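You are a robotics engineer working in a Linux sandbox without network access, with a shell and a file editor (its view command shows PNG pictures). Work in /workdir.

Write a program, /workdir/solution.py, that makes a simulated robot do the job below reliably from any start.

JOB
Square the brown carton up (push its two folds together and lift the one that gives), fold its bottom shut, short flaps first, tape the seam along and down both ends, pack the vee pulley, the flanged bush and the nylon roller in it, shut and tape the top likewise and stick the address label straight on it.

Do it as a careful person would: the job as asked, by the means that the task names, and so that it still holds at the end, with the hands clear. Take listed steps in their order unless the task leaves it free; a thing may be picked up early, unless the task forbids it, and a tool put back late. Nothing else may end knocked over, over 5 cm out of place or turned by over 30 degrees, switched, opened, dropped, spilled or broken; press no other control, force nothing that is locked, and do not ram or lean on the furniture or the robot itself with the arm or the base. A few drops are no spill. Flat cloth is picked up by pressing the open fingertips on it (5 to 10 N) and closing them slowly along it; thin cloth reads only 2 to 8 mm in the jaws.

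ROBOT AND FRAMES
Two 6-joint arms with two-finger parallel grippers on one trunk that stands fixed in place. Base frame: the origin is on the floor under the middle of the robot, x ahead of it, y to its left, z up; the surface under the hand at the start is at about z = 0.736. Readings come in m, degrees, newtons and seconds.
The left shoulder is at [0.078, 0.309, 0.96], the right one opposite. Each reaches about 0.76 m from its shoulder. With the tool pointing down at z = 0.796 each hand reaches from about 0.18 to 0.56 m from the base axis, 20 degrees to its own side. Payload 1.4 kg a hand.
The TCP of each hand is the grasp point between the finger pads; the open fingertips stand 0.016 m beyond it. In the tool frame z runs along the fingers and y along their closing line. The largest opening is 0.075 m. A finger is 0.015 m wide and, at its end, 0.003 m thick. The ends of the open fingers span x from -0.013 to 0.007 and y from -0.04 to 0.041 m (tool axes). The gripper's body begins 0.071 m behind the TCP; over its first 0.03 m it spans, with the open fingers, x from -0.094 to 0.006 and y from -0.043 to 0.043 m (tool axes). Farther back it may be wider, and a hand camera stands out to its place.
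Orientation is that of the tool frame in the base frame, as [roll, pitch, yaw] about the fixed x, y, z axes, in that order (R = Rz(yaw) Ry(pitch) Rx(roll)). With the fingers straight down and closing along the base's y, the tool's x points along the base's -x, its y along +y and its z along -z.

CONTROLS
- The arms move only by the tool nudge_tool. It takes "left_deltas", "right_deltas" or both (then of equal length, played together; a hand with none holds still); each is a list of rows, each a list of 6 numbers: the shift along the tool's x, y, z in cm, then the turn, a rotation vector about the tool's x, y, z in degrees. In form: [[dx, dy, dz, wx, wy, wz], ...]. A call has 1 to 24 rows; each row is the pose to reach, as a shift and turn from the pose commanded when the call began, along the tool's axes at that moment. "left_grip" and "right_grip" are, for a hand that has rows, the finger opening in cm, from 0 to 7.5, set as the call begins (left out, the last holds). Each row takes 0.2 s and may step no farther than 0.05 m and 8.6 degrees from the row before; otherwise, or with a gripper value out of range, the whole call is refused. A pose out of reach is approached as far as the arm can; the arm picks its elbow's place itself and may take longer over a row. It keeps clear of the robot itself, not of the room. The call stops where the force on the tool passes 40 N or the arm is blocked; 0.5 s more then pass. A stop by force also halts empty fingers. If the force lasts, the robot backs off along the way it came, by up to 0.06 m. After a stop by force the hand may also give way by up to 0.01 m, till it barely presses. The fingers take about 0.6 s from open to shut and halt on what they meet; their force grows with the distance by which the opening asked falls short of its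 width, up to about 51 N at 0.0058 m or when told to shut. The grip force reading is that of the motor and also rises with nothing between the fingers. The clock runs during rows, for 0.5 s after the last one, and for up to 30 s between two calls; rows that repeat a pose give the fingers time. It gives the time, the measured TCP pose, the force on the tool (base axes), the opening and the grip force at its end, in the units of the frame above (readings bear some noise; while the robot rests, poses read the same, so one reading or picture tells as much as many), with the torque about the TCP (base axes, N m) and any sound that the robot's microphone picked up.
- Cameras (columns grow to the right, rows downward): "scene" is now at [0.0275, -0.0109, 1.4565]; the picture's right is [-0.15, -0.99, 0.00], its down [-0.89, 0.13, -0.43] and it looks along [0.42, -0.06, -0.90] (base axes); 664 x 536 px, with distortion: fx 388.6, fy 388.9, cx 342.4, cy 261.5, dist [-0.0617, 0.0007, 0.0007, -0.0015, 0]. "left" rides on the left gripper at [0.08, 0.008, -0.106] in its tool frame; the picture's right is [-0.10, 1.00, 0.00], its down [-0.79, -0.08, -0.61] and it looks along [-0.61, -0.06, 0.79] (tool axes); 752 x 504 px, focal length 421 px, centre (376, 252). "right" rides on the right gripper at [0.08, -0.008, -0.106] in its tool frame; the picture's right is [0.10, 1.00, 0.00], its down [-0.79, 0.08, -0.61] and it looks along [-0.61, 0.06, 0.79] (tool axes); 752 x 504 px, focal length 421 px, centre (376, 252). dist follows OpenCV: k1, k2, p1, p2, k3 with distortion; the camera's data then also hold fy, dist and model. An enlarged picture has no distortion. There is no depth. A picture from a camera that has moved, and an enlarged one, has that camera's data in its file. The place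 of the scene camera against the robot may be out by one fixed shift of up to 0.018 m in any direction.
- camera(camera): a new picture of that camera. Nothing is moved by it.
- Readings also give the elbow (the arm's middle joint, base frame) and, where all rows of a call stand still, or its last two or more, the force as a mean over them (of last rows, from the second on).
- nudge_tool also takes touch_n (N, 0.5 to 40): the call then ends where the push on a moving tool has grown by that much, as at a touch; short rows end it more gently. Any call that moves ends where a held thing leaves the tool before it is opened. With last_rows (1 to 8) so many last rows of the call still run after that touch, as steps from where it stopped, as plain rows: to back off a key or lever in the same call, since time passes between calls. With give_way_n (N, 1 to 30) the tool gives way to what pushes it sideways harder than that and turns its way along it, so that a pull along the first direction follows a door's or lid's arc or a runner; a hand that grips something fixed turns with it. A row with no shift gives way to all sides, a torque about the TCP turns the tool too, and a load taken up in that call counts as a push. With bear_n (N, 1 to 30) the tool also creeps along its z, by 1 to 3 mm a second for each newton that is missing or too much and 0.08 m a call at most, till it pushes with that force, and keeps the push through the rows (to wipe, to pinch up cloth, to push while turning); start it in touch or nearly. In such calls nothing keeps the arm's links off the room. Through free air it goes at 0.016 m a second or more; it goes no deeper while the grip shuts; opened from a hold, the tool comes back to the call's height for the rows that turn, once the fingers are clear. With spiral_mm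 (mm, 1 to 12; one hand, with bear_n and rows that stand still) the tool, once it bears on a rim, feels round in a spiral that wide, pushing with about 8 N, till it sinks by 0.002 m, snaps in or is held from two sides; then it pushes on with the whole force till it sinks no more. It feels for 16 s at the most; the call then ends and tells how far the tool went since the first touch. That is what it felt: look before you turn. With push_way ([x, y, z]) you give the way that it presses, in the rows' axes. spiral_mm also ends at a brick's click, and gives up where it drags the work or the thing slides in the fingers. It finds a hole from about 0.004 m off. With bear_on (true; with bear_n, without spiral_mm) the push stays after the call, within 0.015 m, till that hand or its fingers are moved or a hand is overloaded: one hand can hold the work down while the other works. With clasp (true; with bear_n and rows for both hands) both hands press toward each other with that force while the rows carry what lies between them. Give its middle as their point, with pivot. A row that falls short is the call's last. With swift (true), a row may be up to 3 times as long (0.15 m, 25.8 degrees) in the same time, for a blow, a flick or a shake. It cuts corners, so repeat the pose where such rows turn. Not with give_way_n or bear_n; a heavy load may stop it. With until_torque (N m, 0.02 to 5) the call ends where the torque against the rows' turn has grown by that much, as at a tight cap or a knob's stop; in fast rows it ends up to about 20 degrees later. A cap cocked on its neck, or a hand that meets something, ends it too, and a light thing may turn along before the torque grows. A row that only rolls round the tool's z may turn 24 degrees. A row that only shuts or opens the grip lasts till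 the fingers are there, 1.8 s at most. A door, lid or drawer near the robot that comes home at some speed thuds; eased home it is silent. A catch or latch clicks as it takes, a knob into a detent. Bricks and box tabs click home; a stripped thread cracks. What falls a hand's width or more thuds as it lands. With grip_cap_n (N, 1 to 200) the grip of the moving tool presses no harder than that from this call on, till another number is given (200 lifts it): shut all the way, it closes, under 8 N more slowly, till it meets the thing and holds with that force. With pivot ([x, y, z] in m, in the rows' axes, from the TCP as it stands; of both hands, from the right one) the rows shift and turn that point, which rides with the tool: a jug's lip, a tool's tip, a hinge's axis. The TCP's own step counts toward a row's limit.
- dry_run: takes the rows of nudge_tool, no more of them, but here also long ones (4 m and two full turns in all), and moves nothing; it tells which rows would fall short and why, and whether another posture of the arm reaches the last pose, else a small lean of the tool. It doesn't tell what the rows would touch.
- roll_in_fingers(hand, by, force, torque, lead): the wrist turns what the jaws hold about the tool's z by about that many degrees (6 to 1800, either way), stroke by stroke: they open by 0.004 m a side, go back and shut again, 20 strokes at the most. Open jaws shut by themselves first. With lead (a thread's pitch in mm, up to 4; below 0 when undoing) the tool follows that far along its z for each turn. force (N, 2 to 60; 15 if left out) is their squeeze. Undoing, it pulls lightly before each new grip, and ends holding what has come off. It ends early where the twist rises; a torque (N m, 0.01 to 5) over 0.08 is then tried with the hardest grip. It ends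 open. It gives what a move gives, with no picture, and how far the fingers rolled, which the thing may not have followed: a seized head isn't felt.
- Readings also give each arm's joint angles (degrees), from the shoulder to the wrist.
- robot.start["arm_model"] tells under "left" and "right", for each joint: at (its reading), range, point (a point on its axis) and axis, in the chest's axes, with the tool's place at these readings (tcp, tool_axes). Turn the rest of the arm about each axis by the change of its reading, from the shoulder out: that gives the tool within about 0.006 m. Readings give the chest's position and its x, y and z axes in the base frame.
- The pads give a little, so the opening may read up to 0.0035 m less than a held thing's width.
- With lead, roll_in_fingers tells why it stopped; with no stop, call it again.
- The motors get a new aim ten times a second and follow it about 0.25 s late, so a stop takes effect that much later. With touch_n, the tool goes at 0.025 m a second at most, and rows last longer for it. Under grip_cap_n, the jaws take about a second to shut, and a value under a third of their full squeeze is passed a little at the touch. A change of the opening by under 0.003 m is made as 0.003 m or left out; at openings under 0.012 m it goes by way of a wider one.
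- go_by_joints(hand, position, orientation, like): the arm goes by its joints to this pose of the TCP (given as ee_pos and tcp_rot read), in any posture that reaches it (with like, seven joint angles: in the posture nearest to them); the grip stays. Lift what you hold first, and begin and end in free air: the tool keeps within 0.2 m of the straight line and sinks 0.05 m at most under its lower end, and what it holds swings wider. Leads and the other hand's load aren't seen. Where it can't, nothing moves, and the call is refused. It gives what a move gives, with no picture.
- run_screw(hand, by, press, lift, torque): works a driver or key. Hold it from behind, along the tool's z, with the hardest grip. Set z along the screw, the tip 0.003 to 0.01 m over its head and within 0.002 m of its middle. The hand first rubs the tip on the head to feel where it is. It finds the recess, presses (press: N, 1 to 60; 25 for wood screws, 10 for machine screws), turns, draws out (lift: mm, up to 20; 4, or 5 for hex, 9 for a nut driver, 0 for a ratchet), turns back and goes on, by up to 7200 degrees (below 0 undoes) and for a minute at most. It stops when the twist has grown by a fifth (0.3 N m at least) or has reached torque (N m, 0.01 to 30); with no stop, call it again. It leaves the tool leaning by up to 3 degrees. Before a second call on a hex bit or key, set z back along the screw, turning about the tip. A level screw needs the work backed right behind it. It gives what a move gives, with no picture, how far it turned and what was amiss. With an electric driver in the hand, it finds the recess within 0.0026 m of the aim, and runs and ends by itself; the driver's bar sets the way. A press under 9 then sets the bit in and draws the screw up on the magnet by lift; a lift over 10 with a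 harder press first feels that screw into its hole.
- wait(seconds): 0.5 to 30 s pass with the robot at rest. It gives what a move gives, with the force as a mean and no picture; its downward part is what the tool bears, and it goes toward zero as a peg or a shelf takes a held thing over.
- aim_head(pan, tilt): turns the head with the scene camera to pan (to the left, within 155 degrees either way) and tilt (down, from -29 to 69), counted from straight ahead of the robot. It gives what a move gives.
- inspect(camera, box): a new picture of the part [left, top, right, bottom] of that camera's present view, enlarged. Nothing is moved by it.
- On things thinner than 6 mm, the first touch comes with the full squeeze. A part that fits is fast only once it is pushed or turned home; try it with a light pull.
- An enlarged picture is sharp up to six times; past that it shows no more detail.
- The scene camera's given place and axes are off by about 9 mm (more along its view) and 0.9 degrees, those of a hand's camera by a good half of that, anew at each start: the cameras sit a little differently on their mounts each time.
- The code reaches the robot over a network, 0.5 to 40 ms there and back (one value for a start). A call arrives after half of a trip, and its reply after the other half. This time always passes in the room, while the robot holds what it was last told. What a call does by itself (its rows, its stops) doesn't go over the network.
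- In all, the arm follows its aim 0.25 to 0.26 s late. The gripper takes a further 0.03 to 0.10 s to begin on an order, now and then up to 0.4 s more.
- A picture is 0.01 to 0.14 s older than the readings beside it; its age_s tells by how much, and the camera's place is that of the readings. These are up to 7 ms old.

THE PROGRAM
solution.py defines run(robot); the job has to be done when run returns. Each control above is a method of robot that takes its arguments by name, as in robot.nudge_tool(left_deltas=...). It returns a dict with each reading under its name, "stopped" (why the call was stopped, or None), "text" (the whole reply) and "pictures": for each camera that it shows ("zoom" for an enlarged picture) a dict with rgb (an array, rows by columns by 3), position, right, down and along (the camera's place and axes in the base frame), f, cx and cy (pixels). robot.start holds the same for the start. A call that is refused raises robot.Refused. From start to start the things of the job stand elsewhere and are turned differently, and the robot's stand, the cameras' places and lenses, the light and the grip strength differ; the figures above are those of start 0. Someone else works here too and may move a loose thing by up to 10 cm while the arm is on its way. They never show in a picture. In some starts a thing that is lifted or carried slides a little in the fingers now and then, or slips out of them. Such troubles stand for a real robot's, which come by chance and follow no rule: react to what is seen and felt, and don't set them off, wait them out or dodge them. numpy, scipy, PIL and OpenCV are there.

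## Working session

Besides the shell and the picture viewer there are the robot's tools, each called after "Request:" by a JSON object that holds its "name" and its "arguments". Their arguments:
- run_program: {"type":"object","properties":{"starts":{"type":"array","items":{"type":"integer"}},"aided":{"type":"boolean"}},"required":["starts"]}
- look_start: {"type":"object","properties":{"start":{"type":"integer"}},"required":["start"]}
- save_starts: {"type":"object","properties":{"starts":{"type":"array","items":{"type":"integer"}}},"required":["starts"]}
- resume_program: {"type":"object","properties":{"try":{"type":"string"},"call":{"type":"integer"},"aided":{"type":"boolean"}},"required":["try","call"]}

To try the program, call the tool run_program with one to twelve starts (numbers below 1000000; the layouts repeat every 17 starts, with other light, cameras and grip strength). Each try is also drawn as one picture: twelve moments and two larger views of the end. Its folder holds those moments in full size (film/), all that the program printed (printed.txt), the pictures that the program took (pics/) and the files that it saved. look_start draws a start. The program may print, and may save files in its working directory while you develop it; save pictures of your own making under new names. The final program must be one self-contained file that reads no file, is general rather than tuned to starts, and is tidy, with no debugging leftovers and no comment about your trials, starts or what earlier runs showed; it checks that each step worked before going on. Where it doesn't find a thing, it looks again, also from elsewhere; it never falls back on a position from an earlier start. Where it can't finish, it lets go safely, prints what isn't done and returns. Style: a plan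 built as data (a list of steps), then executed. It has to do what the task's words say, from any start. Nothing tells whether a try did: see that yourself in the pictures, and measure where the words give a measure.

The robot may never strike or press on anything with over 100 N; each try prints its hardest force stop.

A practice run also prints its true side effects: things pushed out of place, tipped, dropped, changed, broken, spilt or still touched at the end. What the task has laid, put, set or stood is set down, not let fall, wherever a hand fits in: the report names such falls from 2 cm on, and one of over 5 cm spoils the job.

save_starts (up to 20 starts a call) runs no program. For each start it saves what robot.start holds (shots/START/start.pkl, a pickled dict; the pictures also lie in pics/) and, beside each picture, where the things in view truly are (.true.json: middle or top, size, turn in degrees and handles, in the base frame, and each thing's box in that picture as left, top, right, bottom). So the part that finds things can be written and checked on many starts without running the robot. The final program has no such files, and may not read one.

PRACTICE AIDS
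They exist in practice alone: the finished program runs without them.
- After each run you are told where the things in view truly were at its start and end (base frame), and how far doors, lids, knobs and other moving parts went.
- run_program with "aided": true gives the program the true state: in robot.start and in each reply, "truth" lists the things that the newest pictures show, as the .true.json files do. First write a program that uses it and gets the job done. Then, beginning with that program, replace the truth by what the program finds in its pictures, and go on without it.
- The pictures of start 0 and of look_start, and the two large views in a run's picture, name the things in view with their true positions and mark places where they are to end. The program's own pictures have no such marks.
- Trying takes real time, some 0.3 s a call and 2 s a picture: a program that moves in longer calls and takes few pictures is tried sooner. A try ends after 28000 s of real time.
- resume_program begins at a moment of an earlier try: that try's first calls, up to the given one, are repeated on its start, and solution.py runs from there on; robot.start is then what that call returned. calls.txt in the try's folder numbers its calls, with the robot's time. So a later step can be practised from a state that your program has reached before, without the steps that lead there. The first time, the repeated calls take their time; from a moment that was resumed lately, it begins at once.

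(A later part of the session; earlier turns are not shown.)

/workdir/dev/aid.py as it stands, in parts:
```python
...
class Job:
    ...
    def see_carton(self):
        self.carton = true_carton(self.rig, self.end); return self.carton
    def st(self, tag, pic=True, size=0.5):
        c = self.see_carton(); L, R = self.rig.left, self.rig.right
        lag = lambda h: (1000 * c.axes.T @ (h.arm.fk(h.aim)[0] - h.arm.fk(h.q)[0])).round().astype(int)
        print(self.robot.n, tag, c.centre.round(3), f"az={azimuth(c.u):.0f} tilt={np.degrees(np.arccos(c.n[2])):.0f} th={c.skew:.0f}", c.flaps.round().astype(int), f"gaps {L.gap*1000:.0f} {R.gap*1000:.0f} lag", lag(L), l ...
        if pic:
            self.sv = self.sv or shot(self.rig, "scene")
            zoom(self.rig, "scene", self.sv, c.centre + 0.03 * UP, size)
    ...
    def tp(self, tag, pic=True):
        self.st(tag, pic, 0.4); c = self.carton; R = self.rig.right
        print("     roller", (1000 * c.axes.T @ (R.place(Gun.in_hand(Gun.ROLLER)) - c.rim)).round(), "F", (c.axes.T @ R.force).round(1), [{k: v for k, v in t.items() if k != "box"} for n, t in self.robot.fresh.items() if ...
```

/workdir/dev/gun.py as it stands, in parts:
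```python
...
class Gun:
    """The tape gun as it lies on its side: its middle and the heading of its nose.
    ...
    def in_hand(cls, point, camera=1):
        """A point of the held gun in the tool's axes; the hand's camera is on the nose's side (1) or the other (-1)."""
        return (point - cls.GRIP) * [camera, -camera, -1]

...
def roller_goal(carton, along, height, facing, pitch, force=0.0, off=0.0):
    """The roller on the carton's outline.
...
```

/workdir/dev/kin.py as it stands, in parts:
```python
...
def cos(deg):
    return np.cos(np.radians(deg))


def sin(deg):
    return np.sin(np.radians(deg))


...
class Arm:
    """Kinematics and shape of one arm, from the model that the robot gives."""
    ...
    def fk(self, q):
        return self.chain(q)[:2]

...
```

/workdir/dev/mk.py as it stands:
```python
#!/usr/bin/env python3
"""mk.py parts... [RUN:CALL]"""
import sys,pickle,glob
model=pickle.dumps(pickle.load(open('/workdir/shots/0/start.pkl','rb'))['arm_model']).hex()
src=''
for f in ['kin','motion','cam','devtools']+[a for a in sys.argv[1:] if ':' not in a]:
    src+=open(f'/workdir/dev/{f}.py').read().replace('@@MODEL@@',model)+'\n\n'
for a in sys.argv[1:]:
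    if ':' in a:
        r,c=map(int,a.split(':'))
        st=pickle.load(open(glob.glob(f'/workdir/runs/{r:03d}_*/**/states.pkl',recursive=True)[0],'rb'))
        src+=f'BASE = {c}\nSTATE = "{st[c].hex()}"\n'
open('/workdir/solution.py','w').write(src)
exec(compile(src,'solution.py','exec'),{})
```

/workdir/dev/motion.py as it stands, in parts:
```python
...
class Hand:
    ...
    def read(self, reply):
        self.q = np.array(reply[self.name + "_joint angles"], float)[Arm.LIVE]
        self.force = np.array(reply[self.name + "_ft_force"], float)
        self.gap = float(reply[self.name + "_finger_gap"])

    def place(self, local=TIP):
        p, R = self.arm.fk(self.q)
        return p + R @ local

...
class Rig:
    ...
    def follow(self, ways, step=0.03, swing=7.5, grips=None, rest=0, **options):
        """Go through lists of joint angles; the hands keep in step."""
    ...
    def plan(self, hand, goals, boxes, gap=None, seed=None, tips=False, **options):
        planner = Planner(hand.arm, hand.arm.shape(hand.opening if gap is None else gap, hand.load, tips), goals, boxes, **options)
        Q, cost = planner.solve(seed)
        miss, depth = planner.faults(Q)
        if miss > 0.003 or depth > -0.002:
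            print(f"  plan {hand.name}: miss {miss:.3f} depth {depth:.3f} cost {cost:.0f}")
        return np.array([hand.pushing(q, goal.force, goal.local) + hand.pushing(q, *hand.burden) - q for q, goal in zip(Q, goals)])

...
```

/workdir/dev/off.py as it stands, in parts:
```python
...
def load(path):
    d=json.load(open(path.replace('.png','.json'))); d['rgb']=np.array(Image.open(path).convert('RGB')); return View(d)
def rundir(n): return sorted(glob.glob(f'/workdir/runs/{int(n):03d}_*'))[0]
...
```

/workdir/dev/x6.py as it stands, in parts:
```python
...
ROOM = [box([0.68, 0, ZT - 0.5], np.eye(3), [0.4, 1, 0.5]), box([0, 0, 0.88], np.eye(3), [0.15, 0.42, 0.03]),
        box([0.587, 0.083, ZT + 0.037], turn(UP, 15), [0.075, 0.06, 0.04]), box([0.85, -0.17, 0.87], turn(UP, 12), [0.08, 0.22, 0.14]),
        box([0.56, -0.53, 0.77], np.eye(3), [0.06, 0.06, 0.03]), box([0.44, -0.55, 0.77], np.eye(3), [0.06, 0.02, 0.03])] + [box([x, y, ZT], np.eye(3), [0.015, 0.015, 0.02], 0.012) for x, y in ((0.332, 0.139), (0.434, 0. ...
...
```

```bash
cd /workdir && cat dev/model.py dev/x6.py dev/aid.py dev/flaps.py dev/gun.py dev/e26.py
```

```text
# ---------------------------------------------------------------- the carton

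FRONT, RIGHT, BACK, LEFT = range(4)


class Carton:
    """The carton's place and state.

    Its axes run along the seam (u), across it (w) and toward the end that is
    being worked on (n). `skew` is the angle between the front and the left
    wall. `flaps` holds the angles of the four flaps at that end and of the
    four at the other: 0 is open, 90 shut.
    """

    LONG, SHORT, TALL, FLAP, BOARD = 0.21, 0.15, 0.096, 0.075, 0.0035

    def __init__(self, centre, axes, skew=90.0, flaps=np.zeros(8)):
        self.centre, self.axes, self.skew, self.flaps = np.array(centre, float), axes, skew, np.array(flaps, float)
        self.u, self.w, self.n = axes.T
        self.rim = self.centre + self.TALL / 2 * self.n

    def but(self, **changes):
        return Carton(**{"centre": self.centre, "axes": self.axes, "skew": self.skew, "flaps": self.flaps, **changes})

    def wall(self, side):
        """A wall's middle, its inward normal and half its length."""
        across = self.u * cos(self.skew) + self.w * sin(self.skew)
        sign = 1 if side in (FRONT, LEFT) else -1
        if side in (FRONT, BACK):
            return self.centre - sign * self.SHORT / 2 * across, sign * self.w, self.LONG / 2
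        return self.centre - sign * self.LONG / 2 * self.u, sign * cross(across, self.n), self.SHORT / 2

    def flap(self, index, angle=None):
        """The middle of a flap's crease and the flap's axes: to its free edge, to its inside, along the crease."""
        middle, inward, _ = self.wall(index % 4)
        out = self.n if index < 4 else -self.n
        angle = self.flaps[index] if angle is None else angle
        hinge = middle + out * (self.TALL / 2 - 0.004 * (index % 2))
        return hinge, frame(cross(out, inward), out * cos(angle) + inward * sin(angle))

    def panels(self, skip=()):
        """Walls and flaps as boxes."""
        out = []
        for side in range(4):
            middle, inward, half = self.wall(side)
            out.append(box(middle, frame(cross(self.n, inward), self.n), [self.TALL / 2, self.BOARD / 2, half]))
        for index in range(8):
            if index not in skip:
                hinge, axes = self.flap(index)
                out.append(box(hinge + self.FLAP / 2 * axes[:, 0], axes, [self.FLAP / 2, self.BOARD / 2, self.wall(index % 4)[2]]))
        return out
ZT = 0.742
ROOM = [box([0.68, 0, ZT - 0.5], np.eye(3), [0.4, 1, 0.5]), box([0, 0, 0.88], np.eye(3), [0.15, 0.42, 0.03]),
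        box([0.587, 0.083, ZT + 0.037], turn(UP, 15), [0.075, 0.06, 0.04]), box([0.85, -0.17, 0.87], turn(UP, 12), [0.08, 0.22, 0.14]),
        box([0.56, -0.53, 0.77], np.eye(3), [0.06, 0.06, 0.03]), box([0.44, -0.55, 0.77], np.eye(3), [0.06, 0.02, 0.03])] + [box([x, y, ZT], np.eye(3), [0.015, 0.015, 0.02], 0.012) for x, y in ((0.332, 0.139), (0.434, 0.184), (0.451, 0.069))]
def true_panels(rig):
    """Boxes of the carton's panels from the truth."""
    T = rig.robot.fresh; out = []
    for n, t in T.items():
        if "carton" in n and "pivot" in t:
            a = unit(t["axis"]); d = np.array(t["centre"]) - t["pivot"]; d -= a * (d @ a)
            long = "front" in n or "back" in n
            out.append(box(t["centre"], frame(a, d), [np.linalg.norm(d), 0.002, 0.048 if "wall" in n else (0.105 if long else 0.075)]))
    return out
def true_upright(rig):
    """Centre of the upper rim, u (to the right along the seam), w (to the back wall), skew."""
    T = rig.robot.fresh
    c = T["brown carton"]; u = heading(c["yaw"]); w = cross(UP, u)
    th = [t["now"] if "back" not in n else 180 - t["now"] for n, t in T.items() if "wall" in n]
    th = th[0] if th else 90
    return np.array(c["centre"]) + 0.075 * (u * cos(th) + w * sin(th)) + 0.048 * UP, u, w, th
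def true_carton(rig, end):
    """Carton from the truth; n points to that end ('bottom' or 'top'), u to the right."""
    T = {n[13:]: t for n, t in rig.robot.fresh.items() if n.startswith("brown carton")}
    old = {n[13:]: t for n, t in rig.robot.truth.items() if n.startswith("brown carton")}
    c = T.get("", old[""]); u = heading(c["yaw"])
    th = [t["now"] if "back" not in n else 180 - t["now"] for n, t in list(T.items()) + list(old.items()) if "wall" in n][0]
    name, f = [(n, t) for n, t in list(T.items()) + list(old.items()) if n.startswith("front")][0]
    n = unit(np.array(f["pivot"]) - c["centre"]) * (1 if "bottom" in name else -1)
    u = unit(f["axis"]) * np.sign(np.dot(f["axis"], u))
    axes = frame(n, u); u, w, n = axes.T
    centre = np.array(c["centre"]) + 0.075 * (u * cos(th) + w * sin(th))
    sides = ["front", "right", "back", "left"]; ends = ["bottom", "top"]
    if end == "top":
        axes = axes * [1, -1, -1]; th = 180 - th; sides = ["back", "right", "front", "left"]; ends = ends[::-1]
    if axes[:, 0] @ [0.5, -1, 0] < 0:
        axes = axes * [-1, -1, 1]; sides = sides[2:] + sides[:2]
    return Carton(centre, axes, th, [old.get(f"{s} {e} flap", {"now": 0})["now"] for e in ends for s in sides])

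class Job:
    def __init__(self, robot, end="bottom"):
        self.robot, self.rig, self.end = robot, make_rig(robot), end
        self.room, self.table = ROOM, ZT
        self.place, self.seam = np.array([0.43, -0.11, ZT]), -48
        self.sv = None
    def see_carton(self):
        self.carton = true_carton(self.rig, self.end); return self.carton
    def st(self, tag, pic=True, size=0.5):
        c = self.see_carton(); L, R = self.rig.left, self.rig.right
        lag = lambda h: (1000 * c.axes.T @ (h.arm.fk(h.aim)[0] - h.arm.fk(h.q)[0])).round().astype(int)
        print(self.robot.n, tag, c.centre.round(3), f"az={azimuth(c.u):.0f} tilt={np.degrees(np.arccos(c.n[2])):.0f} th={c.skew:.0f}", c.flaps.round().astype(int), f"gaps {L.gap*1000:.0f} {R.gap*1000:.0f} lag", lag(L), lag(R))
        if pic:
            self.sv = self.sv or shot(self.rig, "scene")
            zoom(self.rig, "scene", self.sv, c.centre + 0.03 * UP, size)
    def see_gun(self):
        return self.gun
    def tp(self, tag, pic=True):
        self.st(tag, pic, 0.4); c = self.carton; R = self.rig.right
        print("     roller", (1000 * c.axes.T @ (R.place(Gun.in_hand(Gun.ROLLER)) - c.rim)).round(), "F", (c.axes.T @ R.force).round(1), [{k: v for k, v in t.items() if k != "box"} for n, t in self.robot.fresh.items() if "tape" in n and "gun" not in n])
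# ---------------------------------------------------------------- flaps

OPEN = 0.075


def pinch_goal(carton, side, along, lean, angle=None, back=0.0, camera=1, force=(0, 0, 0), radius=0.06):
    """The fingers round a flap's free edge, leaning along its crease by that many degrees."""
    hinge, axes = carton.flap(side, angle)
    tool = axes @ frame([-cos(lean), 0, sin(lean)], [0, 0, -camera])
    return Goal(hinge + axes @ [radius, 0, along] - back * tool[:, 2], oriented(tool, 1.0), local=TCP, force=force)


def short_pinch(carton, hand, **options):
    if hand.side > 0:
        return pinch_goal(carton, LEFT, 0.03, -5, camera=-1, **options)
    return pinch_goal(carton, RIGHT, 0.015, -22, camera=-1, **options)


def pinch_shorts(job, hands):
    """Take hold of the short flaps, each with the hand on its side."""
    rig, carton = job.rig, job.see_carton()
    ways = {h: rig.plan(h, [short_pinch(carton, h, back=back) for back in (0.05, 0.0)], job.room, gap=OPEN) for h in hands}
    rig.travel({h: way[0] for h, way in ways.items()}, job.room + carton.panels(), grips={h: OPEN for h in hands})
    rig.follow({h: way[1:] for h, way in ways.items()}, step=0.015)
    rig.follow({h: way[1:] for h, way in ways.items()}, grips={h: 0 for h in hands}, grip_cap_n=200)


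def set_square(job):
    """Bend the standing carton past square so that it stays square, and put it at the work place."""
    rig = job.rig
    hands = rig.left, rig.right
    pinch_shorts(job, hands)
    job.st("pinched", False)
    carton = job.see_carton()
    centre = job.place + (carton.TALL / 2 + carton.FLAP) * UP

    def carry(*stages):
        cartons = [carton.but(centre=at, axes=turn(UP, seam), skew=skew, flaps=np.zeros(8)) for at, seam, skew in stages]
        rig.follow({h: rig.plan(h, [short_pinch(c, h) for c in cartons], job.room, seed=h.q) for h in hands}, step=0.015, swing=5)

    carry((carton.centre + 0.015 * UP, azimuth(carton.u), carton.skew + 10), (centre + 0.015 * UP, job.seam - 15, 100), (centre + 0.015 * UP, job.seam - 35, 140))
    job.st("over")
    rig.note(job.robot.wait(seconds=20))
    carry((centre + 0.015 * UP, job.seam - 15, 110), (centre - 0.004 * UP, job.seam, 90))
    job.st("square", False)


def tuck_short(job, hand):
    """Push a short flap in with the back of one finger and clamp it to its wall, bent well past shut."""
    rig, anchor = job.rig, job.rig.other(hand)
    side, along, lean = (LEFT, 0.04, -5) if hand.side > 0 else (RIGHT, 0.02, -22)
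    if hand.opening < OPEN:
        rig.grip(hand, OPEN)
        rig.follow({hand: rig.shifted(hand, 0.05 * UP)}, step=0.02)
    job.st("let go", False)
    carton = job.see_carton()
    hinge, upright = carton.flap(side, 0)
    tool = upright @ frame([-cos(lean), 0, sin(lean)], EZ)
    finger = np.array([-0.003, 0.04 * np.sign(tool[:, 1] @ upright[:, 1]), 0.015])

    def at(angle, radius, push, off=0.002):
        axes = carton.flap(side, angle)[1]
        return Goal(hinge + axes @ [radius, -off, along], oriented(tool, 0.6), local=finger, force=push * (axes[:, 1] - 0.25 * UP))

    start = carton.flaps[side]
    angles = np.linspace(start, 90, 6)
    goals = [at(start, 0.105, 0, 0.025), at(start, 0.058, 0, 0.022), at(start, 0.058, 0)] + [at(a, 0.058, 5.5) for a in angles[1:]] + [at(112, 0.053, 4), at(135, 0.045, 3)]
    way = rig.plan(hand, goals, job.room, gap=OPEN)
    print(way[[0, -1]].round())
    rig.travel({hand: way[0]}, job.room + carton.panels(), grips={hand: OPEN})
    held = anchor.aim
    brace = [anchor.pushing(held, -0.7 * goal.force * [1, 1, 0] - UP) for goal in goals]
    rig.follow({hand: way[1:6], anchor: brace[1:6]}, step=0.012); job.st("half")
    rig.follow({hand: way[6:], anchor: brace[6:-1] + [held]}, step=0.012); job.st("in", False)
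    clamp = Goal(hinge + upright @ [-0.034, 0.009, along], oriented(tool, 0.6), force=-2 * UP)
    rig.follow({hand: rig.plan(hand, [clamp], job.room, seed=hand.q)}, step=0.004, grips={hand: 0}, grip_cap_n=20, rest=4)
    job.st("clamped")


def fold_shorts(job):
    rig = job.rig
    tuck_short(job, rig.right)
    tuck_short(job, rig.left)
    rig.note(job.robot.wait(seconds=15))


def crease_long(job, side):
    """Take a long flap by its near end and roll it almost shut."""
    rig, left, carton = job.rig, job.rig.left, job.see_carton()
    sign = 1 if side == BACK else -1

    def at(angle, press=0.0, back=0.0):
        return pinch_goal(carton, side, -0.089 * sign, 82 * sign, angle, back, sign, -press * UP, 0.044)

    start = carton.flaps[side]
    way = rig.plan(left, [at(start, back=0.06), at(start), at(start, 4), at(25, 6), at(45, 7), at(65, 8), at(80, 8), at(65, 3), at(45), at(45, back=0.06)], job.room, gap=0.02)
    print(way[[1, 6]].round())
    rig.travel({left: way[0]}, job.room + carton.panels(), grips={left: 0.05})
    rig.follow({left: way[1:2]}, step=0.015)
    rig.grip(left, 0, grip_cap_n=200); job.st("pinched", False)
    rig.follow({left: way[2:5]}, step=0.012, swing=5); job.st("45", False)
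    rig.follow({left: way[5:7]}, step=0.012, swing=5); job.st("84")
    rig.note(job.robot.wait(seconds=10))
    rig.follow({left: way[7:9]}, step=0.012, swing=5); job.st("48", False)
    rig.grip(left, 0.03)
    rig.follow({left: way[9:]}, step=0.015); job.st("free", False)


def fold_longs(job):
    """Fold both long flaps shut and leave the left hand holding them down."""
    rig, left, right = job.rig, job.rig.left, job.rig.right
    crease_long(job, FRONT)
    crease_long(job, BACK)
    job.st("roof")
    carton = job.see_carton()
    tool = carton.axes @ frame([sin(22), 0, -cos(22)], -EX)

    def at(height, press=0.0):
        return Goal(carton.rim - 0.04 * carton.u + height * UP, oriented(tool, 0.6), force=-press * UP)

    way = rig.plan(left, [at(0.09), at(0.04), at(0.02, 10), at(0.008, 16), at(0.004, 19)], job.room, gap=OPEN)
    rig.travel({left: way[0]}, job.room + carton.panels(), grips={left: OPEN})
    rig.follow({left: way[1:2]}, step=0.015); job.st("touch", False)
    rig.follow({left: way[2:3]}, step=0.012); job.st("down", False)
    rig.follow({left: way[3:4]}, step=0.01, grips={left: 0.05}); job.st("down", False)
    rig.follow({left: way[4:]}, step=0.01, grips={left: 0.035}); job.st("down")
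    rig.note(job.robot.wait(seconds=10)); job.st("later", False)
# ---------------------------------------------------------------- the tape gun


class Gun:
    """The tape gun as it lies on its side: its middle and the heading of its nose.

    The constants are in its own axes: x to the nose, z up from the table.
    """

    GRIP = np.array([-0.05, -0.018, 0.023])
    ROLL = np.array([0.033, 0.010, 0.029])
    ROLLER = np.array([0.141, -0.050, 0.029])
    MASS = np.array([0.021, -0.005, 0.027])
    WEIGHT, ROLLER_RADIUS = 4.3, 0.012
    BALLS = [(point, 0.032) for point in ROLL + [0.026 * heading(a) for a in range(0, 360, 60)]] + [((x, -0.018, 0.029), 0.019) for x in (-0.08, -0.11, -0.14)]

    def __init__(self, centre, yaw):
        self.centre, self.yaw, self.axes = np.array(centre, float), yaw, turn(UP, yaw)

    def at(self, point):
        return self.centre + self.axes @ point

    def boxes(self):
        return [ball(self.at(point), radius) for point, radius in self.BALLS + [(self.ROLLER, 0.03)]]

    @classmethod
    def in_hand(cls, point, camera=1):
        """A point of the held gun in the tool's axes; the hand's camera is on the nose's side (1) or the other (-1)."""
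        return (point - cls.GRIP) * [camera, -camera, -1]

    def grip_goal(self, camera, height=0.0, force=(0, 0, 0)):
        return Goal(self.at(self.GRIP) + height * UP, oriented(frame(-UP, camera * self.axes[:, 0]), 1.0), local=TCP, force=force)


def take_gun(job, camera):
    rig, hand, gun = job.rig, job.rig.right, job.see_gun()
    way = rig.plan(hand, [gun.grip_goal(camera, height) for height in (0.09, 0.045, 0.0)], job.room[1:4], gap=OPEN)
    print(way.round())
    rig.travel({hand: way[0]}, job.room + job.carton.panels(), grips={hand: OPEN})
    rig.follow({hand: way[1:]}, step=0.02)
    rig.grip(hand, 0, grip_cap_n=200)
    hand.load = [(*Gun.in_hand(point, camera), radius) for point, radius in Gun.BALLS]
    hand.burden = Gun.WEIGHT * UP, Gun.in_hand(Gun.MASS, camera)
    return gun


def lay_gun(job, gun, camera):
    rig, hand = job.rig, job.rig.right
    rig.follow({hand: rig.plan(hand, [gun.grip_goal(camera, 0.02)], job.room[1:4], seed=hand.q)}, step=0.02, swing=6)
    hand.load, hand.burden = [], (0 * UP, TCP)
    way = rig.plan(hand, [gun.grip_goal(camera, height) for height in (0.0, 0.09)], job.room[1:4], seed=hand.q)
    rig.follow({hand: way[:1]}, step=0.01)
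    rig.grip(hand, OPEN)
    rig.follow({hand: way[1:]}, step=0.02)
    job.gun = gun


def ready_gun(job):
    """Turn the gun on the table so that the wrist can take it the way it is needed."""
    rig, hand = job.rig, job.rig.right
    gun = take_gun(job, -1)
    grip = gun.at(Gun.GRIP * [1, 1, 0])
    yaw = azimuth(hand.arm.point[0] - grip) - 105
    rig.follow({hand: rig.shifted(hand, 0.02 * UP)}, step=0.015)
    lay_gun(job, Gun(grip - turn(UP, yaw) @ (Gun.GRIP * [1, 1, 0]), yaw), -1)


def roller_goal(carton, along, height, facing, pitch, force=0.0, off=0.0):
    """The roller on the carton's outline.

    It touches the point that lies so far along the seam and above the rim,
    where the surface faces that many degrees from up toward the far end. The
    gun leans by `pitch` toward the near end.
    """
    normal = carton.axes @ [sin(facing), 0, cos(facing)]
    tool = carton.axes @ frame(EY, [sin(pitch), 0, -cos(pitch)])
    point = carton.rim + carton.axes @ [along, 0, height] + (Gun.ROLLER_RADIUS + Carton.BOARD / 2 + off) * normal
    return Goal(point, [(EZ, tool[:, 2], 1.5), (EX, tool[:, 0], 0.5)], local=Gun.in_hand(Gun.ROLLER), force=-force * normal)
def main(robot):
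    job = Job(robot); rig = job.rig; L, R = rig.left, rig.right
    c = job.see_carton(); job.room = ROOM[:4] + ROOM[6:]
    def go(tag, *stages, pic=True, T=2.5):
        goals = [roller_goal(c, *s) for s in stages]
        for g, s in zip(goals, stages): g.force += T * c.axes @ [-cos(s[2]), 0, sin(s[2])]
        rig.follow({R: rig.plan(R, goals, job.room, seed=R.q)}, step=0.008, swing=3); job.tp(tag, pic)
    go("up", (0.105, 0.005, 90, -15, 4), pic=False)
    go("corner", (0.105, 0.003, 45, -15, 3), pic=False)
    go("corner", (0.095, 0, 0, -15, 3), (0.085, 0, 0, -12, 7), pic=False)
    go("top", (0.07, 0, 0, -10, 7))
    go("top", (0.045, 0, 0, -10, 7))
    print(robot._r.wait(seconds=0.5)["text"]); robot.n += 1
```

View /workdir/start0/pics/000_scene.png

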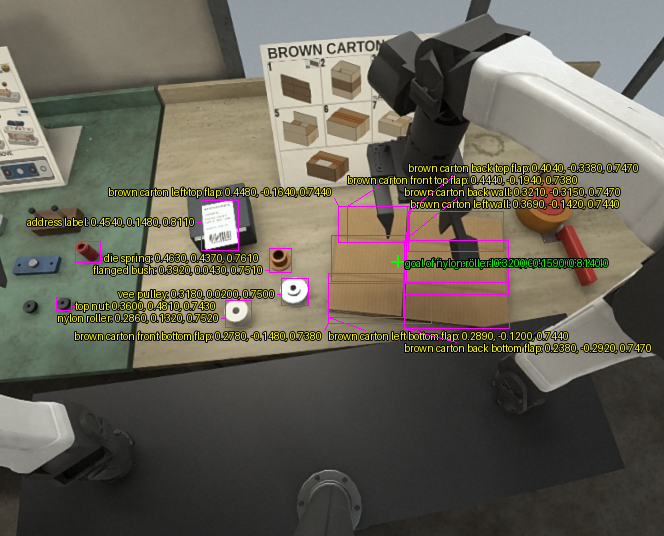

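```bash
cd /workdir && ls runs | tail -5; ls my | head -80; ls runs/037_start6 runs/037_start6/*; cat runs/037_start6/printed.txt; cat runs/036_start6/printed.txt; cat dev/tile.py dev/off.py
```

```text
033_start6
034_start6
035_start6
036_start6
037_start6
a.png
sheet0.png
sheet1.png
sheet2.png
runs/037_start6/calls.txt
runs/037_start6/film.png
runs/037_start6/log.pkl
runs/037_start6/p0120_s.json
runs/037_start6/p0120_s.png
runs/037_start6/p0121_sz.json
runs/037_start6/p0121_sz.png
runs/037_start6/p0123_sz.json
runs/037_start6/p0123_sz.png
runs/037_start6/printed.txt
runs/037_start6/solution.py
runs/037_start6/states.pkl

runs/037_start6:
calls.txt
film
film.png
log.pkl
p0120_s.json
p0120_s.png
p0121_sz.json
p0121_sz.png
p0123_sz.json
p0123_sz.png
pics
printed.txt
solution.py
states.pkl

runs/037_start6/film:
00_298s.png
01_298s.png
02_298s.png
03_313s.png
04_313s.png
05_313s.png
06_313s.png
07_313s.png
08_313s.png
09_315s.png
10_315s.png
11_315s.png

runs/037_start6/pics:
162_scene.json
162_scene.png
163_zoom.json
163_zoom.png
165_zoom.json
165_zoom.png
  [116] nudge_tool stopped=None {'heard': 'rip'}
116 up [ 0.434 -0.123  0.866] az=-45 tilt=0 th=87 [ 91 105  91 105   3   0   0  -1] gaps 36 22 lag [-48   3 -75] [-30   4  29]
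     roller [123.   2.   4.] F [ 6.9  1.7 -6. ] []
117 corner [ 0.434 -0.123  0.866] az=-45 tilt=0 th=87 [ 91 105  91 105   3   0   0  -1] gaps 36 22 lag [-48   3 -75] [-31   5  23]
     roller [122.  -1.   2.] F [ 6.2  0.2 -4.7] []
  [118] nudge_tool stopped=None {'heard': 'rip'}
118 corner [ 0.434 -0.123  0.866] az=-45 tilt=0 th=87 [ 91 105  91 105   3   0   0  -1] gaps 36 22 lag [-48   3 -75] [-38   5   6]
     roller [122.  -6. -15.] F [ 6.9  0.4 -4.6] []
119 top [ 0.434 -0.123  0.866] az=-45 tilt=0 th=87 [ 91 105  91 105   3   0   0  -1] gaps 36 22 lag [-48   3 -75] [-45   5   2]
     roller [120.  -6. -14.] F [ 9.2  1.1 -3.2] []
122 top [ 0.434 -0.123  0.866] az=-45 tilt=0 th=87 [ 91 105  91 105   2   0   0  -1] gaps 36 22 lag [-48   3 -75] [-55   6  -4]
     roller [113.  -4. -11.] F [10.3  1.1 -3.4] []
clock: 315.0
left_ee_pos: [0.4003, -0.092, 0.9289]
left_tcp_rot: [179.6, 21.6, 135.6]
left_ft_force: [0.8, 0.1, 18.6]
left_mean force: [0.38, -0.16, 19.78]
left_wrist_torque: [0.01, -0.16, -0.05]
left_finger_gap: 0.0355
left_gripper_force: 1.4
left_joint angles: [49.4, 50.1, 0.0, 44.8, 63.6, 92.3, 4.7]
left_elbow: [0.2049, 0.131, 1.1289]
right_ee_pos: [0.5412, -0.2288, 1.0935]
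right_tcp_rot: [119.7, 88.6, 158.6]
right_ft_force: [7.5, -6.8, -3.8]
right_mean force: [7.6, -6.93, -3.91]
right_wrist_torque: [-1.06, -1.05, 0.23]
right_finger_gap: 0.0224
right_gripper_force: 53.9
right_joint angles: [-5.4, 4.8, 0.0, 118.0, -31.8, 45.7, 0.6]
right_elbow: [0.102, -0.304, 1.2229]
chest position: [0.0001, -0.0002, 0.9599]
chest axes: [[1.0, 0.0, 0.0001], [0.0, 1.0, 0.0001], [-0.0001, -0.0001, 1.0]]
head pan, tilt: [-20.0, 55.0]
113 wall [ 0.434 -0.123  0.866] az=-45 tilt=0 th=87 [ 91 105  91 105   3   0   0  -1] gaps 36 22 lag [-48   3 -75] [-35   4  13]
     roller [122.  -0. -50.] F [ 7.3  1.3 -4.7] []
  [114] nudge_tool stopped=None {'heard': 'rip'}
114 up [ 0.434 -0.123  0.866] az=-45 tilt=0 th=87 [ 91 105  91 105   3   0   0  -1] gaps 36 22 lag [-48   3 -75] [-35   4  23]
     roller [121.  -1. -32.] F [ 7.6  0.3 -6.8] []
115 up [ 0.434 -0.123  0.866] az=-45 tilt=0 th=87 [ 91 105  91 105   3   0   0  -1] gaps 36 22 lag [-48   3 -75] [-36   4  25]
     roller [122.  -1. -13.] F [ 4.6  0.5 -5.7] []
116 corner [ 0.434 -0.123  0.866] az=-45 tilt=0 th=87 [ 91 105  91 105   3   0   0  -1] gaps 36 22 lag [-48   3 -75] [-15   2  23]
     roller [124. -11. -26.] F [ 4.   2.1 -4.2] []
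119 top [ 0.434 -0.123  0.866] az=-45 tilt=0 th=87 [ 91 105  91 105   3   0   0  -1] gaps 36 22 lag [-48   3 -75] [-35   4  11]
     roller [123. -12. -20.] F [ 9.8  2.6 -4.1] []
121 top [ 0.434 -0.123  0.866] az=-45 tilt=0 th=87 [ 91 105  91 105   3   0   0  -1] gaps 36 22 lag [-48   3 -75] [-47   8   3]
     roller [118. -13. -14.] F [11.7  2.8 -4.1] []
#!/usr/bin/env python3
"""tile.py RUN [cols] [scale] [call numbers or a-b ...] -> my/a.png"""
import sys,glob,os,re
from PIL import Image,ImageDraw
run=sorted(glob.glob(f'/workdir/runs/{int(sys.argv[1]):03d}_*'))[0] if sys.argv[1]!='last' else sorted(glob.glob('/workdir/runs/*'),key=lambda s:int(os.path.basename(s).split('_')[0]))[-1]
cols=int(sys.argv[2]);sc=float(sys.argv[3])
fs=sorted(glob.glob(run+'/**/p[0-9]*.png',recursive=True))
num=lambda f:int(os.path.basename(f)[1:5])
sel=[]
for a in sys.argv[4:]:
    if '-' in a: x,y=map(int,a.split('-')); sel+=[f for f in fs if x<=num(f)<=y]
    else: sel+=[f for f in fs if num(f)==int(a)]
if len(sys.argv)<=4: sel=[f for f in fs if num(f)>0]
ims=[Image.open(f) for f in sel]
w=int(max(i.size[0] for i in ims)*sc);h=int(max(i.size[1] for i in ims)*sc)
W=Image.new('RGB',(w*min(cols,len(ims)),h*((len(ims)+cols-1)//cols)))
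for j,(f,im) in enumerate(zip(sel,ims)):
    im=im.resize((int(im.size[0]*sc),int(im.size[1]*sc)),Image.LANCZOS)
    d=ImageDraw.Draw(im);d.rectangle([0,0,62,12],fill='black');d.text((1,0),os.path.basename(f)[:-4],fill='yellow')
    W.paste(im,((j%cols)*w,(j//cols)*h))
W.save('/workdir/my/a.png');print(run,len(sel),W.size)
import sys,json,glob,pickle,os
for f in ['kin','motion','cam']: exec(open(f'/workdir/dev/{f}.py').read())
from PIL import Image
np.set_printoptions(precision=4,suppress=True,linewidth=170)
def load(path):
    d=json.load(open(path.replace('.png','.json'))); d['rgb']=np.array(Image.open(path).convert('RGB')); return View(d)
def rundir(n): return sorted(glob.glob(f'/workdir/runs/{int(n):03d}_*'))[0]
def ortho(v,c,z,half,res,grid=0.01):
    n=int(2*half/res); a=(np.arange(n)-n/2)*res
    X,Y=np.meshgrid(c[0]-a,c[1]-a,indexing='ij')
    uv=v.pixel(np.dstack([X,Y,np.full_like(X,z)])).astype(np.float32)
    im=cv2.remap(v.rgb,uv[...,0],uv[...,1],cv2.INTER_CUBIC)
    if grid:
        for k in range(-60,61):
            i=int(round(n/2-k*grid/res))
            if 0<=i<n:
                w=0.6 if k%5==0 else 0.2
                im[i]=im[i]*(1-w)+w*np.array([0,255,255]); im[:,i]=im[:,i]*(1-w)+w*np.array([0,255,255])
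    return im
def save(im,name='a'): Image.fromarray(im).save(f'/workdir/my/{name}.png')
_d=pickle.load(open('/workdir/shots/0/start.pkl','rb'))
AL=Arm(_d['arm_model']['left'],np.array(_d['chest position'])); AR=Arm(_d['arm_model']['right'],np.array(_d['chest position']))
def truth(s):
    T={}
    for c in ['scene','left','right']:
        for t in json.load(open(f'/workdir/shots/{s}/pics/000_{c}.true.json'))['things']: T.setdefault(t['name'],t)
    return T
```

View /workdir/runs/037_start6/film/11_315s.png

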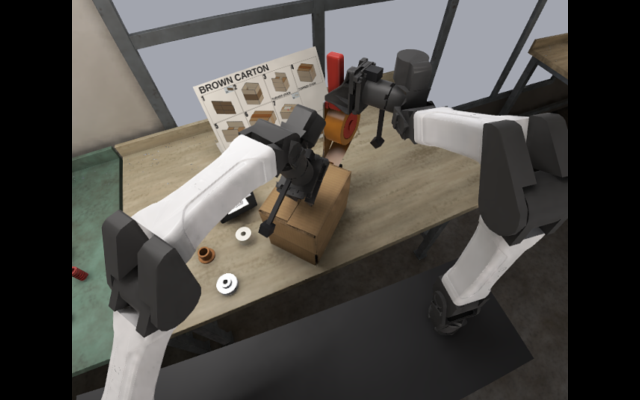

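View /workdir/runs/037_start6/p0123_sz.png

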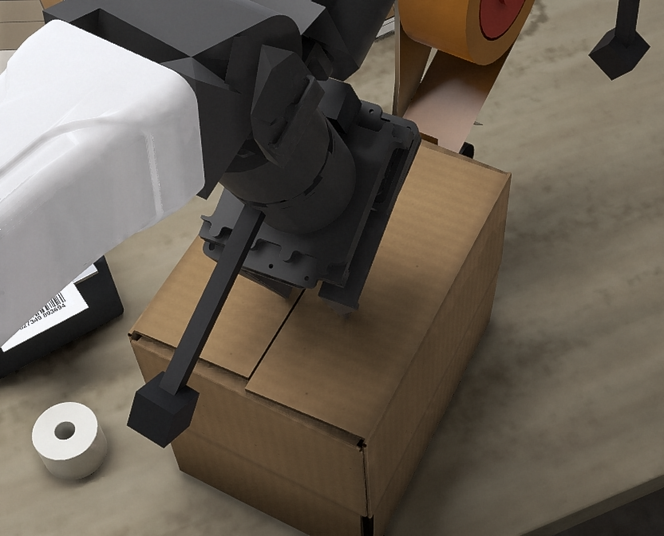

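```bash
cd /workdir && cat > /tmp/fr.py <<'E'
exec(open('/workdir/dev/off.py').read())
for n in [28,32,35,36,37]:
    d=rundir(n); log=pickle.load(open(d+'/log.pkl','rb')); st=pickle.load(open(d+'/states.pkl','rb'))
    print('run',n)
    for k,name,kw,r in log:
        if name!='nudge_tool': continue
        for i,h in enumerate(['left','right']):
            if h+'_deltas' in kw and k in st and k-1 in st:
                q=np.array(r[h+'_joint angles'])[Arm.LIVE]
                print(k,h[0],'q',q.round(0),'mv',(st[k][i][0]-st[k-1][i][0]).round(0),'err',(st[k][i][0]-q).round(1))
E
python3 /tmp/fr.py | head -120
```

```text
run 28Traceback (most recent call last):
  File "/tmp/fr.py", line 10, in <module>
    print(k,h[0],'q',q.round(0),'mv',(st[k][i][0]-st[k-1][i][0]).round(0),'err',(st[k][i][0]-q).round(1))
                                      ~~~~~~~~^^^
TypeError: 'int' object is not subscriptable
```

```bash
cd /workdir && sed -i "s|st=pickle.load(open(d+'/states.pkl','rb'))|st={k:pickle.loads(v) for k,v in pickle.load(open(d+'/states.pkl','rb')).items()}|" /tmp/fr.py && python3 /tmp/fr.py | head -90
```

```text
run 28
42 r q [ 40.  33.  53.  81. 110. -97.] mv [-0. -3. -2.  0.  0. -2.] err [ 0.  -1.1 -0.4 -0.4  0.3 -0.3]
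43 l q [ 52.  33.  56.  72.  84. -94.] mv [  12.   31.  -87.   87.   16. -162.] err [ 0.3  0.5 -0.4  0.5  0.6 -0.4]
43 r q [ 12.  26.  65.  69.  88. -19.] mv [-29.  -6.  13. -12. -22.  78.] err [-0.4 -0.6 -0.1 -0.4 -0.8  0.4]
44 l q [  52.   36.   48.   80.   86. -107.] mv [ -0.   4.  -9.   9.   1. -13.] err [ 0.2  1.  -1.4  1.1  0.5 -0.3]
44 r q [  9.  26.  66.  68.  86. -12.] mv [-3. -1.  1. -1. -2.  8.] err [-0.1 -0.8  0.1 -0.4 -0.4  0.4]
45 l q [  52.   42.   48.   81.   86. -107.] mv [ 0.  5.  2. -0. -1.  1.] err [ 0.2  0.4  0.5  0.1 -0.2  0.1]
45 r q [  9.  27.  72.  58.  86. -11.] mv [ 1.  3.  6. -9.  0.  0.] err [ 0.2  0.7  0.1 -0.2 -0.1  0.6]
46 l q [  52.   42.   48.   82.   86. -108.] mv [0. 0. 0. 0. 0. 0.] err [ 0.1  0.4  0.3 -1.3 -0.4  0.6]
46 r q [  9.  27.  73.  57.  86. -12.] mv [0. 0. 0. 0. 0. 0.] err [ 0.2  0.5 -0.4  0.9 -0.7  1.1]
47 l q [ 42.  39.  51.  83.  87. -84.] mv [-12.  -3.   1.   0.  -0.  24.] err [-1.   0.2 -1.3 -2.2 -1.3  1.6]
47 r q [  9.  18.  83.  64.  76. -45.] mv [ -1. -11.  12.   6. -12. -35.] err [-0.2 -1.   0.7 -0.1 -2.1 -0.9]
51 l q [ 47.  37.  56.  82.  88. -91.] mv [ 7. -2.  7. -0. -0. -8.] err [ 0.6  0.3  1.4 -1.3 -3.   1.3]
51 r q [ 11.  28.  72.  60.  79. -30.] mv [  3.  12. -12.  -4.   5.  18.] err [ 0.6  1.  -0.1  0.5 -0.2  2.2]
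52 r q [ 11.  27.  72.  60.  79. -30.] mv [0. 0. 0. 0. 0. 0.] err [ 0.7  1.1  0.   0.5 -0.2  2.2]
53 r q [ 11.  29.  57.  72.  79. -30.] mv [ -1.   2. -16.  12.   0.  -2.] err [ 0.   0.6 -0.5  0.3  0.  -0.3]
54 r q [  4.  41.  37.  80.  76. -36.] mv [ -7.  12. -22.   9.  -3.  -6.] err [-0.4  1.3 -1.7  0.9 -0.4 -0.4]
55 l q [ 48.  37.  57.  82.  88. -91.] mv [ 0.  0. -0. -3. -0. -1.] err [ 0.5  1.1  0.2 -3.6 -3.   0.3]
55 r q [ 11.  31.  72.  60.  79. -31.] mv [  8. -12.  39. -18.   1.   6.] err [ 1.4  0.1  2.   3.3 -2.1  1.2]
57 l q [ 48.  37.  57.  82.  88. -91.] mv [-0. -0.  0.  3.  0.  1.] err [ 0.5  0.6  0.8 -0.8 -3.   0.9]
57 r q [ 10.  31.  84.  47.  80. -32.] mv [ -3.   2.   9. -18.   4.  -2.] err [-0.6  1.8 -0.1 -1.9  1.2 -0.8]
58 r q [ 12.  31.  86.  45.  79. -30.] mv [ 3. -1.  3. -0. -2.  3.] err [-0.   0.3 -0.   0.1  0.1 -0.1]
60 l q [ 48.  37.  57.  81.  86. -90.] mv [0. 0. 0. 0. 0. 0.] err [ 0.4  0.5  0.7 -0.3 -0.8  0.4]
61 l q [ 48.  32.  56.  81.  86. -90.] mv [-0. -7. -1. -0.  1. -0.] err [ 0.4 -1.2 -0.  -0.   0.5  0.2]
62 l q [ 45.  19.  72.  81.  86. -92.] mv [ -3. -13.  17.   0.  -1.  -2.] err [-0.2 -1.2  1.2  0.1 -0.4 -0.1]
63 l q [ 45.  39.  57.  80.  85. -92.] mv [  0.  23. -17.  -3.  -1.  -1.] err [ 0.   2.  -0.1 -1.8 -0.9 -0.4]
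63 r q [ 12.  31.  86.  45.  79. -29.] mv [ 1.  0.  0.  2. -2.  1.] err [ 0.5  0.6  0.3  2.  -1.8 -0.1]
65 l q [ 45.  42.  68.  72.  86. -92.] mv [-0.  0. 13. -3.  0.  1.] err [-0.2 -0.3  1.3  3.5 -0.8  0.6]
65 r q [ 12.  31.  86.  45.  78. -29.] mv [-1. -0. -0. -2.  2. -1.] err [-0.   0.3 -0.1 -0.   0.8 -0.5]
66 l q [ 45.  45.  62.  76.  85. -92.] mv [ 1.  4. -7. -2. -0. -0.] err [ 0.2  0.8  0.9 -2.5 -0.5  0.1]
run 32
70 l q [ 66.   1. 148. -50. 112.   3.] mv [  21.  -26.   84. -132.   26.   96.] err [ 0.5 -0.5  0.7 -0.3  0.8  0.5]
71 l q [ 63.  13. 137. -51. 109.   3.] mv [ -4.  13. -12.  -1.  -4.  -1.] err [-0.3  0.4 -0.4 -0.4 -0.8 -0. ]
72 l q [ 63.  13. 137. -51. 109.   3.] mv [0. 0. 0. 0. 0. 0.] err [-0.3  0.4 -0.2 -0.4 -0.7 -0. ]
73 l q [ 49.  18. 142. -64.  90.  43.] mv [-14.   7.   8.  -4. -19.  41.] err [-0.2  2.2  2.3  7.8 -0.9  0.6]
74 l q [ 43.  32. 143. -80.  83.  77.] mv [ -6.  14.   1. -15.  -8.  33.] err [-0.3  2.2  2.   9.5 -1.6  0.4]
78 l q [ 48.  19. 143. -66.  89.  46.] mv [  6. -16.  -3.   5.   8. -32.] err [ 0.6 -0.9 -0.5  1.1  0.5 -0.9]
79 l q [ 48.  19. 143. -66.  89.  46.] mv [0. 0. 0. 0. 0. 0.] err [ 0.3 -0.9 -0.5  0.8  0.3 -0.8]
80 l q [ 48.   8. 156. -67.  89.  46.] mv [ -0. -11.  14.  -2.  -0.  -0.] err [ 0.3 -1.4  0.4 -0.1  0.3 -0.6]
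81 l q [ 33.  -1. 152. -52.  78.   3.] mv [-16.  -9.  -5.  16. -12. -43.] err [-0.4 -0.9 -0.3  0.4 -0.5 -0.5]
82 l q [ 35.  11. 140. -52.  80.   3.] mv [  2.  13. -12.  -1.   2.   0.] err [ 0.1  0.5 -0.6 -0.8  0.3 -0.2]
83 l q [ 35.  11. 140. -52.  80.   3.] mv [0. 0. 0. 0. 0. 0.] err [ 0.1  0.3 -0.6 -0.4  0.3 -0.2]
84 l q [ 51.  18. 142. -63. 100. -43.] mv [ 16.   9.   5.  -3.  21. -45.] err [0.1 2.8 1.9 7.3 0.7 0. ]
85 l q [ 56.  33. 142. -80. 108. -78.] mv [  6.  15.  -1. -16.   8. -34.] err [0.  2.7 1.5 8.7 1.3 0.9]
88 l q [ 51.  20. 141. -65. 102. -45.] mv [ -6. -17.  -1.   6.  -8.  33.] err [-0.2 -1.   0.6  0.2 -0.8  0.7]
89 l q [ 51.  20. 141. -65. 102. -45.] mv [0. 0. 0. 0. 0. 0.] err [-0.2 -1.   0.6  0.2 -0.6  0.4]
90 l q [ 53.   9. 155. -67. 104. -44.] mv [  3. -11.  13.  -2.   3.   0.] err [ 0.3 -1.2  0.5 -0.1  0.6  0.5]
92 l q [49. 53. 18. 80. 92.  4.] mv [  -4.   47. -138.  148.  -12.   48.] err [-0.1  1.3 -0.8  1.3 -0.5  0.5]
93 l q [49. 55. 26. 76. 92.  4.] mv [-0.  1.  8. -4.  0.  0.] err [-0.   0.5 -0.3  0.6 -0.4  0.4]
94 l q [49. 53. 36. 69. 92.  4.] mv [-0.  0. 14. -5. -0.  0.] err [0.1 3.  2.9 3.2 0.3 0.2]
95 l q [49. 51. 43. 64. 92.  5.] mv [ 0.  1.  7. -2. -0. -0.] err [-0.1  5.6  2.8  5.6  0.2 -0.1]
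96 l q [49. 50. 44. 64. 92.  5.] mv [ 0.  1.  2. -0. -0. -0.] err [-0.   6.5  4.1  5.6 -0.4 -0. ]
run 35
99 r q [-24.  70.  25.  70.  90. -30.] mv [-33.  39. -37.   0.  12.   3.] err [ -0.    5.1 -10.9   5.7   0.5   0.3]
100 r q [-24.  80.  22.  65.  90. -30.] mv [-0. 10.  0. -6. -0.  0.] err [-0.1  4.5 -8.3  4.3  0.3  0.5]
101 r q [-24.  83.  15.  68.  90. -29.] mv [0. 0. 0. 0. 0. 0.] err [-0.1  1.6 -1.6  1.3  0.1  0.1]
102 r q [-24.  79.  22.  66.  90. -29.] mv [ 0. -5. -0. -1. -1.  0.] err [ 0.   0.8 -8.4  2.  -0.4  0. ]
103 r q [-22.  79.  20.  72.  90. -71.] mv [  2.   2.  -1.   8.   0. -42.] err [ 0.4  1.9 -6.8  4.4 -0.2 -0.6]
104 r q [-22.  81.  18.  72.  89. -71.] mv [-0.  4.  1. -1.  1. -0.] err [ 0.4  3.9 -3.8  3.4  1.4 -0.3]
105 r q [-23.  81.  18.  71.  88. -71.] mv [-1. -4.  4. -4. -2.  0.] err [0. 0. 0. 0. 0. 0.]
107 r q [-22.  75.  16.  80.  90. -72.] mv [ 1. -6. -3. 10.  2. -1.] err [ 0.3 -0.6 -2.1  1.5  0.5 -0.1]
108 r q [-31.  69.  27.  79.  90. 101.] mv [ -9.  -5.   9.   0.  -1. 173.] err [-0.2  1.2 -3.3  1.8 -0.   0.3]
109 r q [-31.  80.  24.  75.  90. 101.] mv [ 0. 14. -9. -1.  0. -1.] err [-0.1  5.  -9.9  5.1  0.3 -0.1]
110 r q [-31.  80.  23.  74.  90. 101.] mv [0. 0. 0. 0. 0. 0.] err [-0.1  4.9 -8.7  5.2 -0.1 -0.3]
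111 r q [-31.  63.  25.  81.  90. 102.] mv [ -0. -25.  11.  -0.  -3.   2.] err [-0.3 -3.1  0.1 -1.4 -3.   0.5]
112 r q [-15.  30.  98. -38.  31.  15.] mv [  17.  -32.   72. -121.  -57.  -87.] err [ 0.3 -2.6 -1.1 -3.3 -0.7  0.2]
run 36
113 r q [-12.  24. 108. -41.  33.  15.] mv [ 4. -6. 11.  2. -2.  6.] err [ 1.7 -2.5  0.6  1.8 -4.3  6.6]
114 r q [-12.  22. 106. -37.  33.  15.] mv [-0. -2. -3.  5. -0.  0.] err [ 1.6 -2.8 -0.6  2.5 -5.   6.8]
115 r q [-12.  20. 103. -33.  33.  15.] mv [ 0. -2. -3.  4.  0. -0.] err [ 1.7 -2.8 -1.   2.7 -5.   6.8]
116 r q [-10.  15. 107. -27.  37.   5.] mv [  1.  -5.   5.   2.   7. -15.] err [ 0.8 -2.5 -0.1 -0.8 -1.7  2.3]
119 r q [ -6.   6. 116. -28.  45.  -4.] mv [  5. -10.  10.   1.   5.  -4.] err [ 1.7 -2.4  0.7  1.2 -4.2  6.1]
121 r q [ -3.   0. 122. -30.  50.  -6.] mv [ 3. -5.  5.  0.  3. -0.] err [ 2.7 -1.9  0.2  3.2 -5.9  8.5]
run 37
116 r q [-12.  19. 102. -32.  33.  16.] mv [-0. -1. -2. -1.  1.  0.] err [ 1.5 -2.7 -1.3  1.  -3.9  6. ]
117 r q [-12.  19. 102. -30.  33.  14.] mv [ 0. -0.  0.  3.  0. -2.] err [ 1.6 -2.5 -0.8  1.7 -3.7  5.7]
118 r q [ -9.  13. 110. -30.  39.   6.] mv [ 3. -5.  9.  2.  5. -8.] err [ 2.  -2.1  0.7  2.9 -4.3  6.7]
119 r q [ -7.   9. 114. -30.  42.   2.] mv [ 2. -4.  4.  0.  2. -2.] err [ 2.3 -2.1  0.8  3.4 -5.3  8.5]
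122 r q [ -5.   5. 118. -32.  46.   1.] mv [ 3. -4.  4. -0.  3. -0.] err [ 2.9 -2.2  0.9  5.  -6.6  9.9]
```

```bash
cd /workdir && cat > dev/e26.py <<'E'
def main(robot):
    job = Job(robot); rig = job.rig; L, R = rig.left, rig.right
    c = job.see_carton(); job.room = ROOM[:4] + ROOM[6:]
    def go(tag, *stages, pic=True, T=2.5):
        goals = [roller_goal(c, *s) for s in stages]
        for g, s in zip(goals, stages): g.force += T * c.axes @ [-cos(s[2]), 0, sin(s[2])]
        rig.follow({R: rig.plan(R, goals, job.room, seed=R.q)}, step=0.008, swing=3); job.tp(tag, pic)
        g = robot.fresh.get("tape gun")
        p, T_ = R.arm.fk(R.q)
        if g: print("     gun true-FK", (1000 * c.axes.T @ (np.array(g["centre"]) - R.place(Gun.in_hand(np.array([0, 0, 0.029]))))).round(), {k: v for k, v in g.items() if k not in ("box", "centre", "name")})
    go("up", (0.105, 0.008, 90, -15, 4), (0.105, 0.022, 90, -15, 1.5), pic=False)
    go("over", (0.100, 0.008, 0, -15, 0), T=1)
    go("down", (0.095, 0, 0, -15, 6), T=1, pic=False)
    go("top", (0.07, 0, 0, -10, 7))
    go("top", (0.045, 0, 0, -10, 7))
    print([n for n in robot.fresh])
E
python3 dev/mk.py model x6 aid flaps gun e26 36:115
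```

```text
(no output)
```

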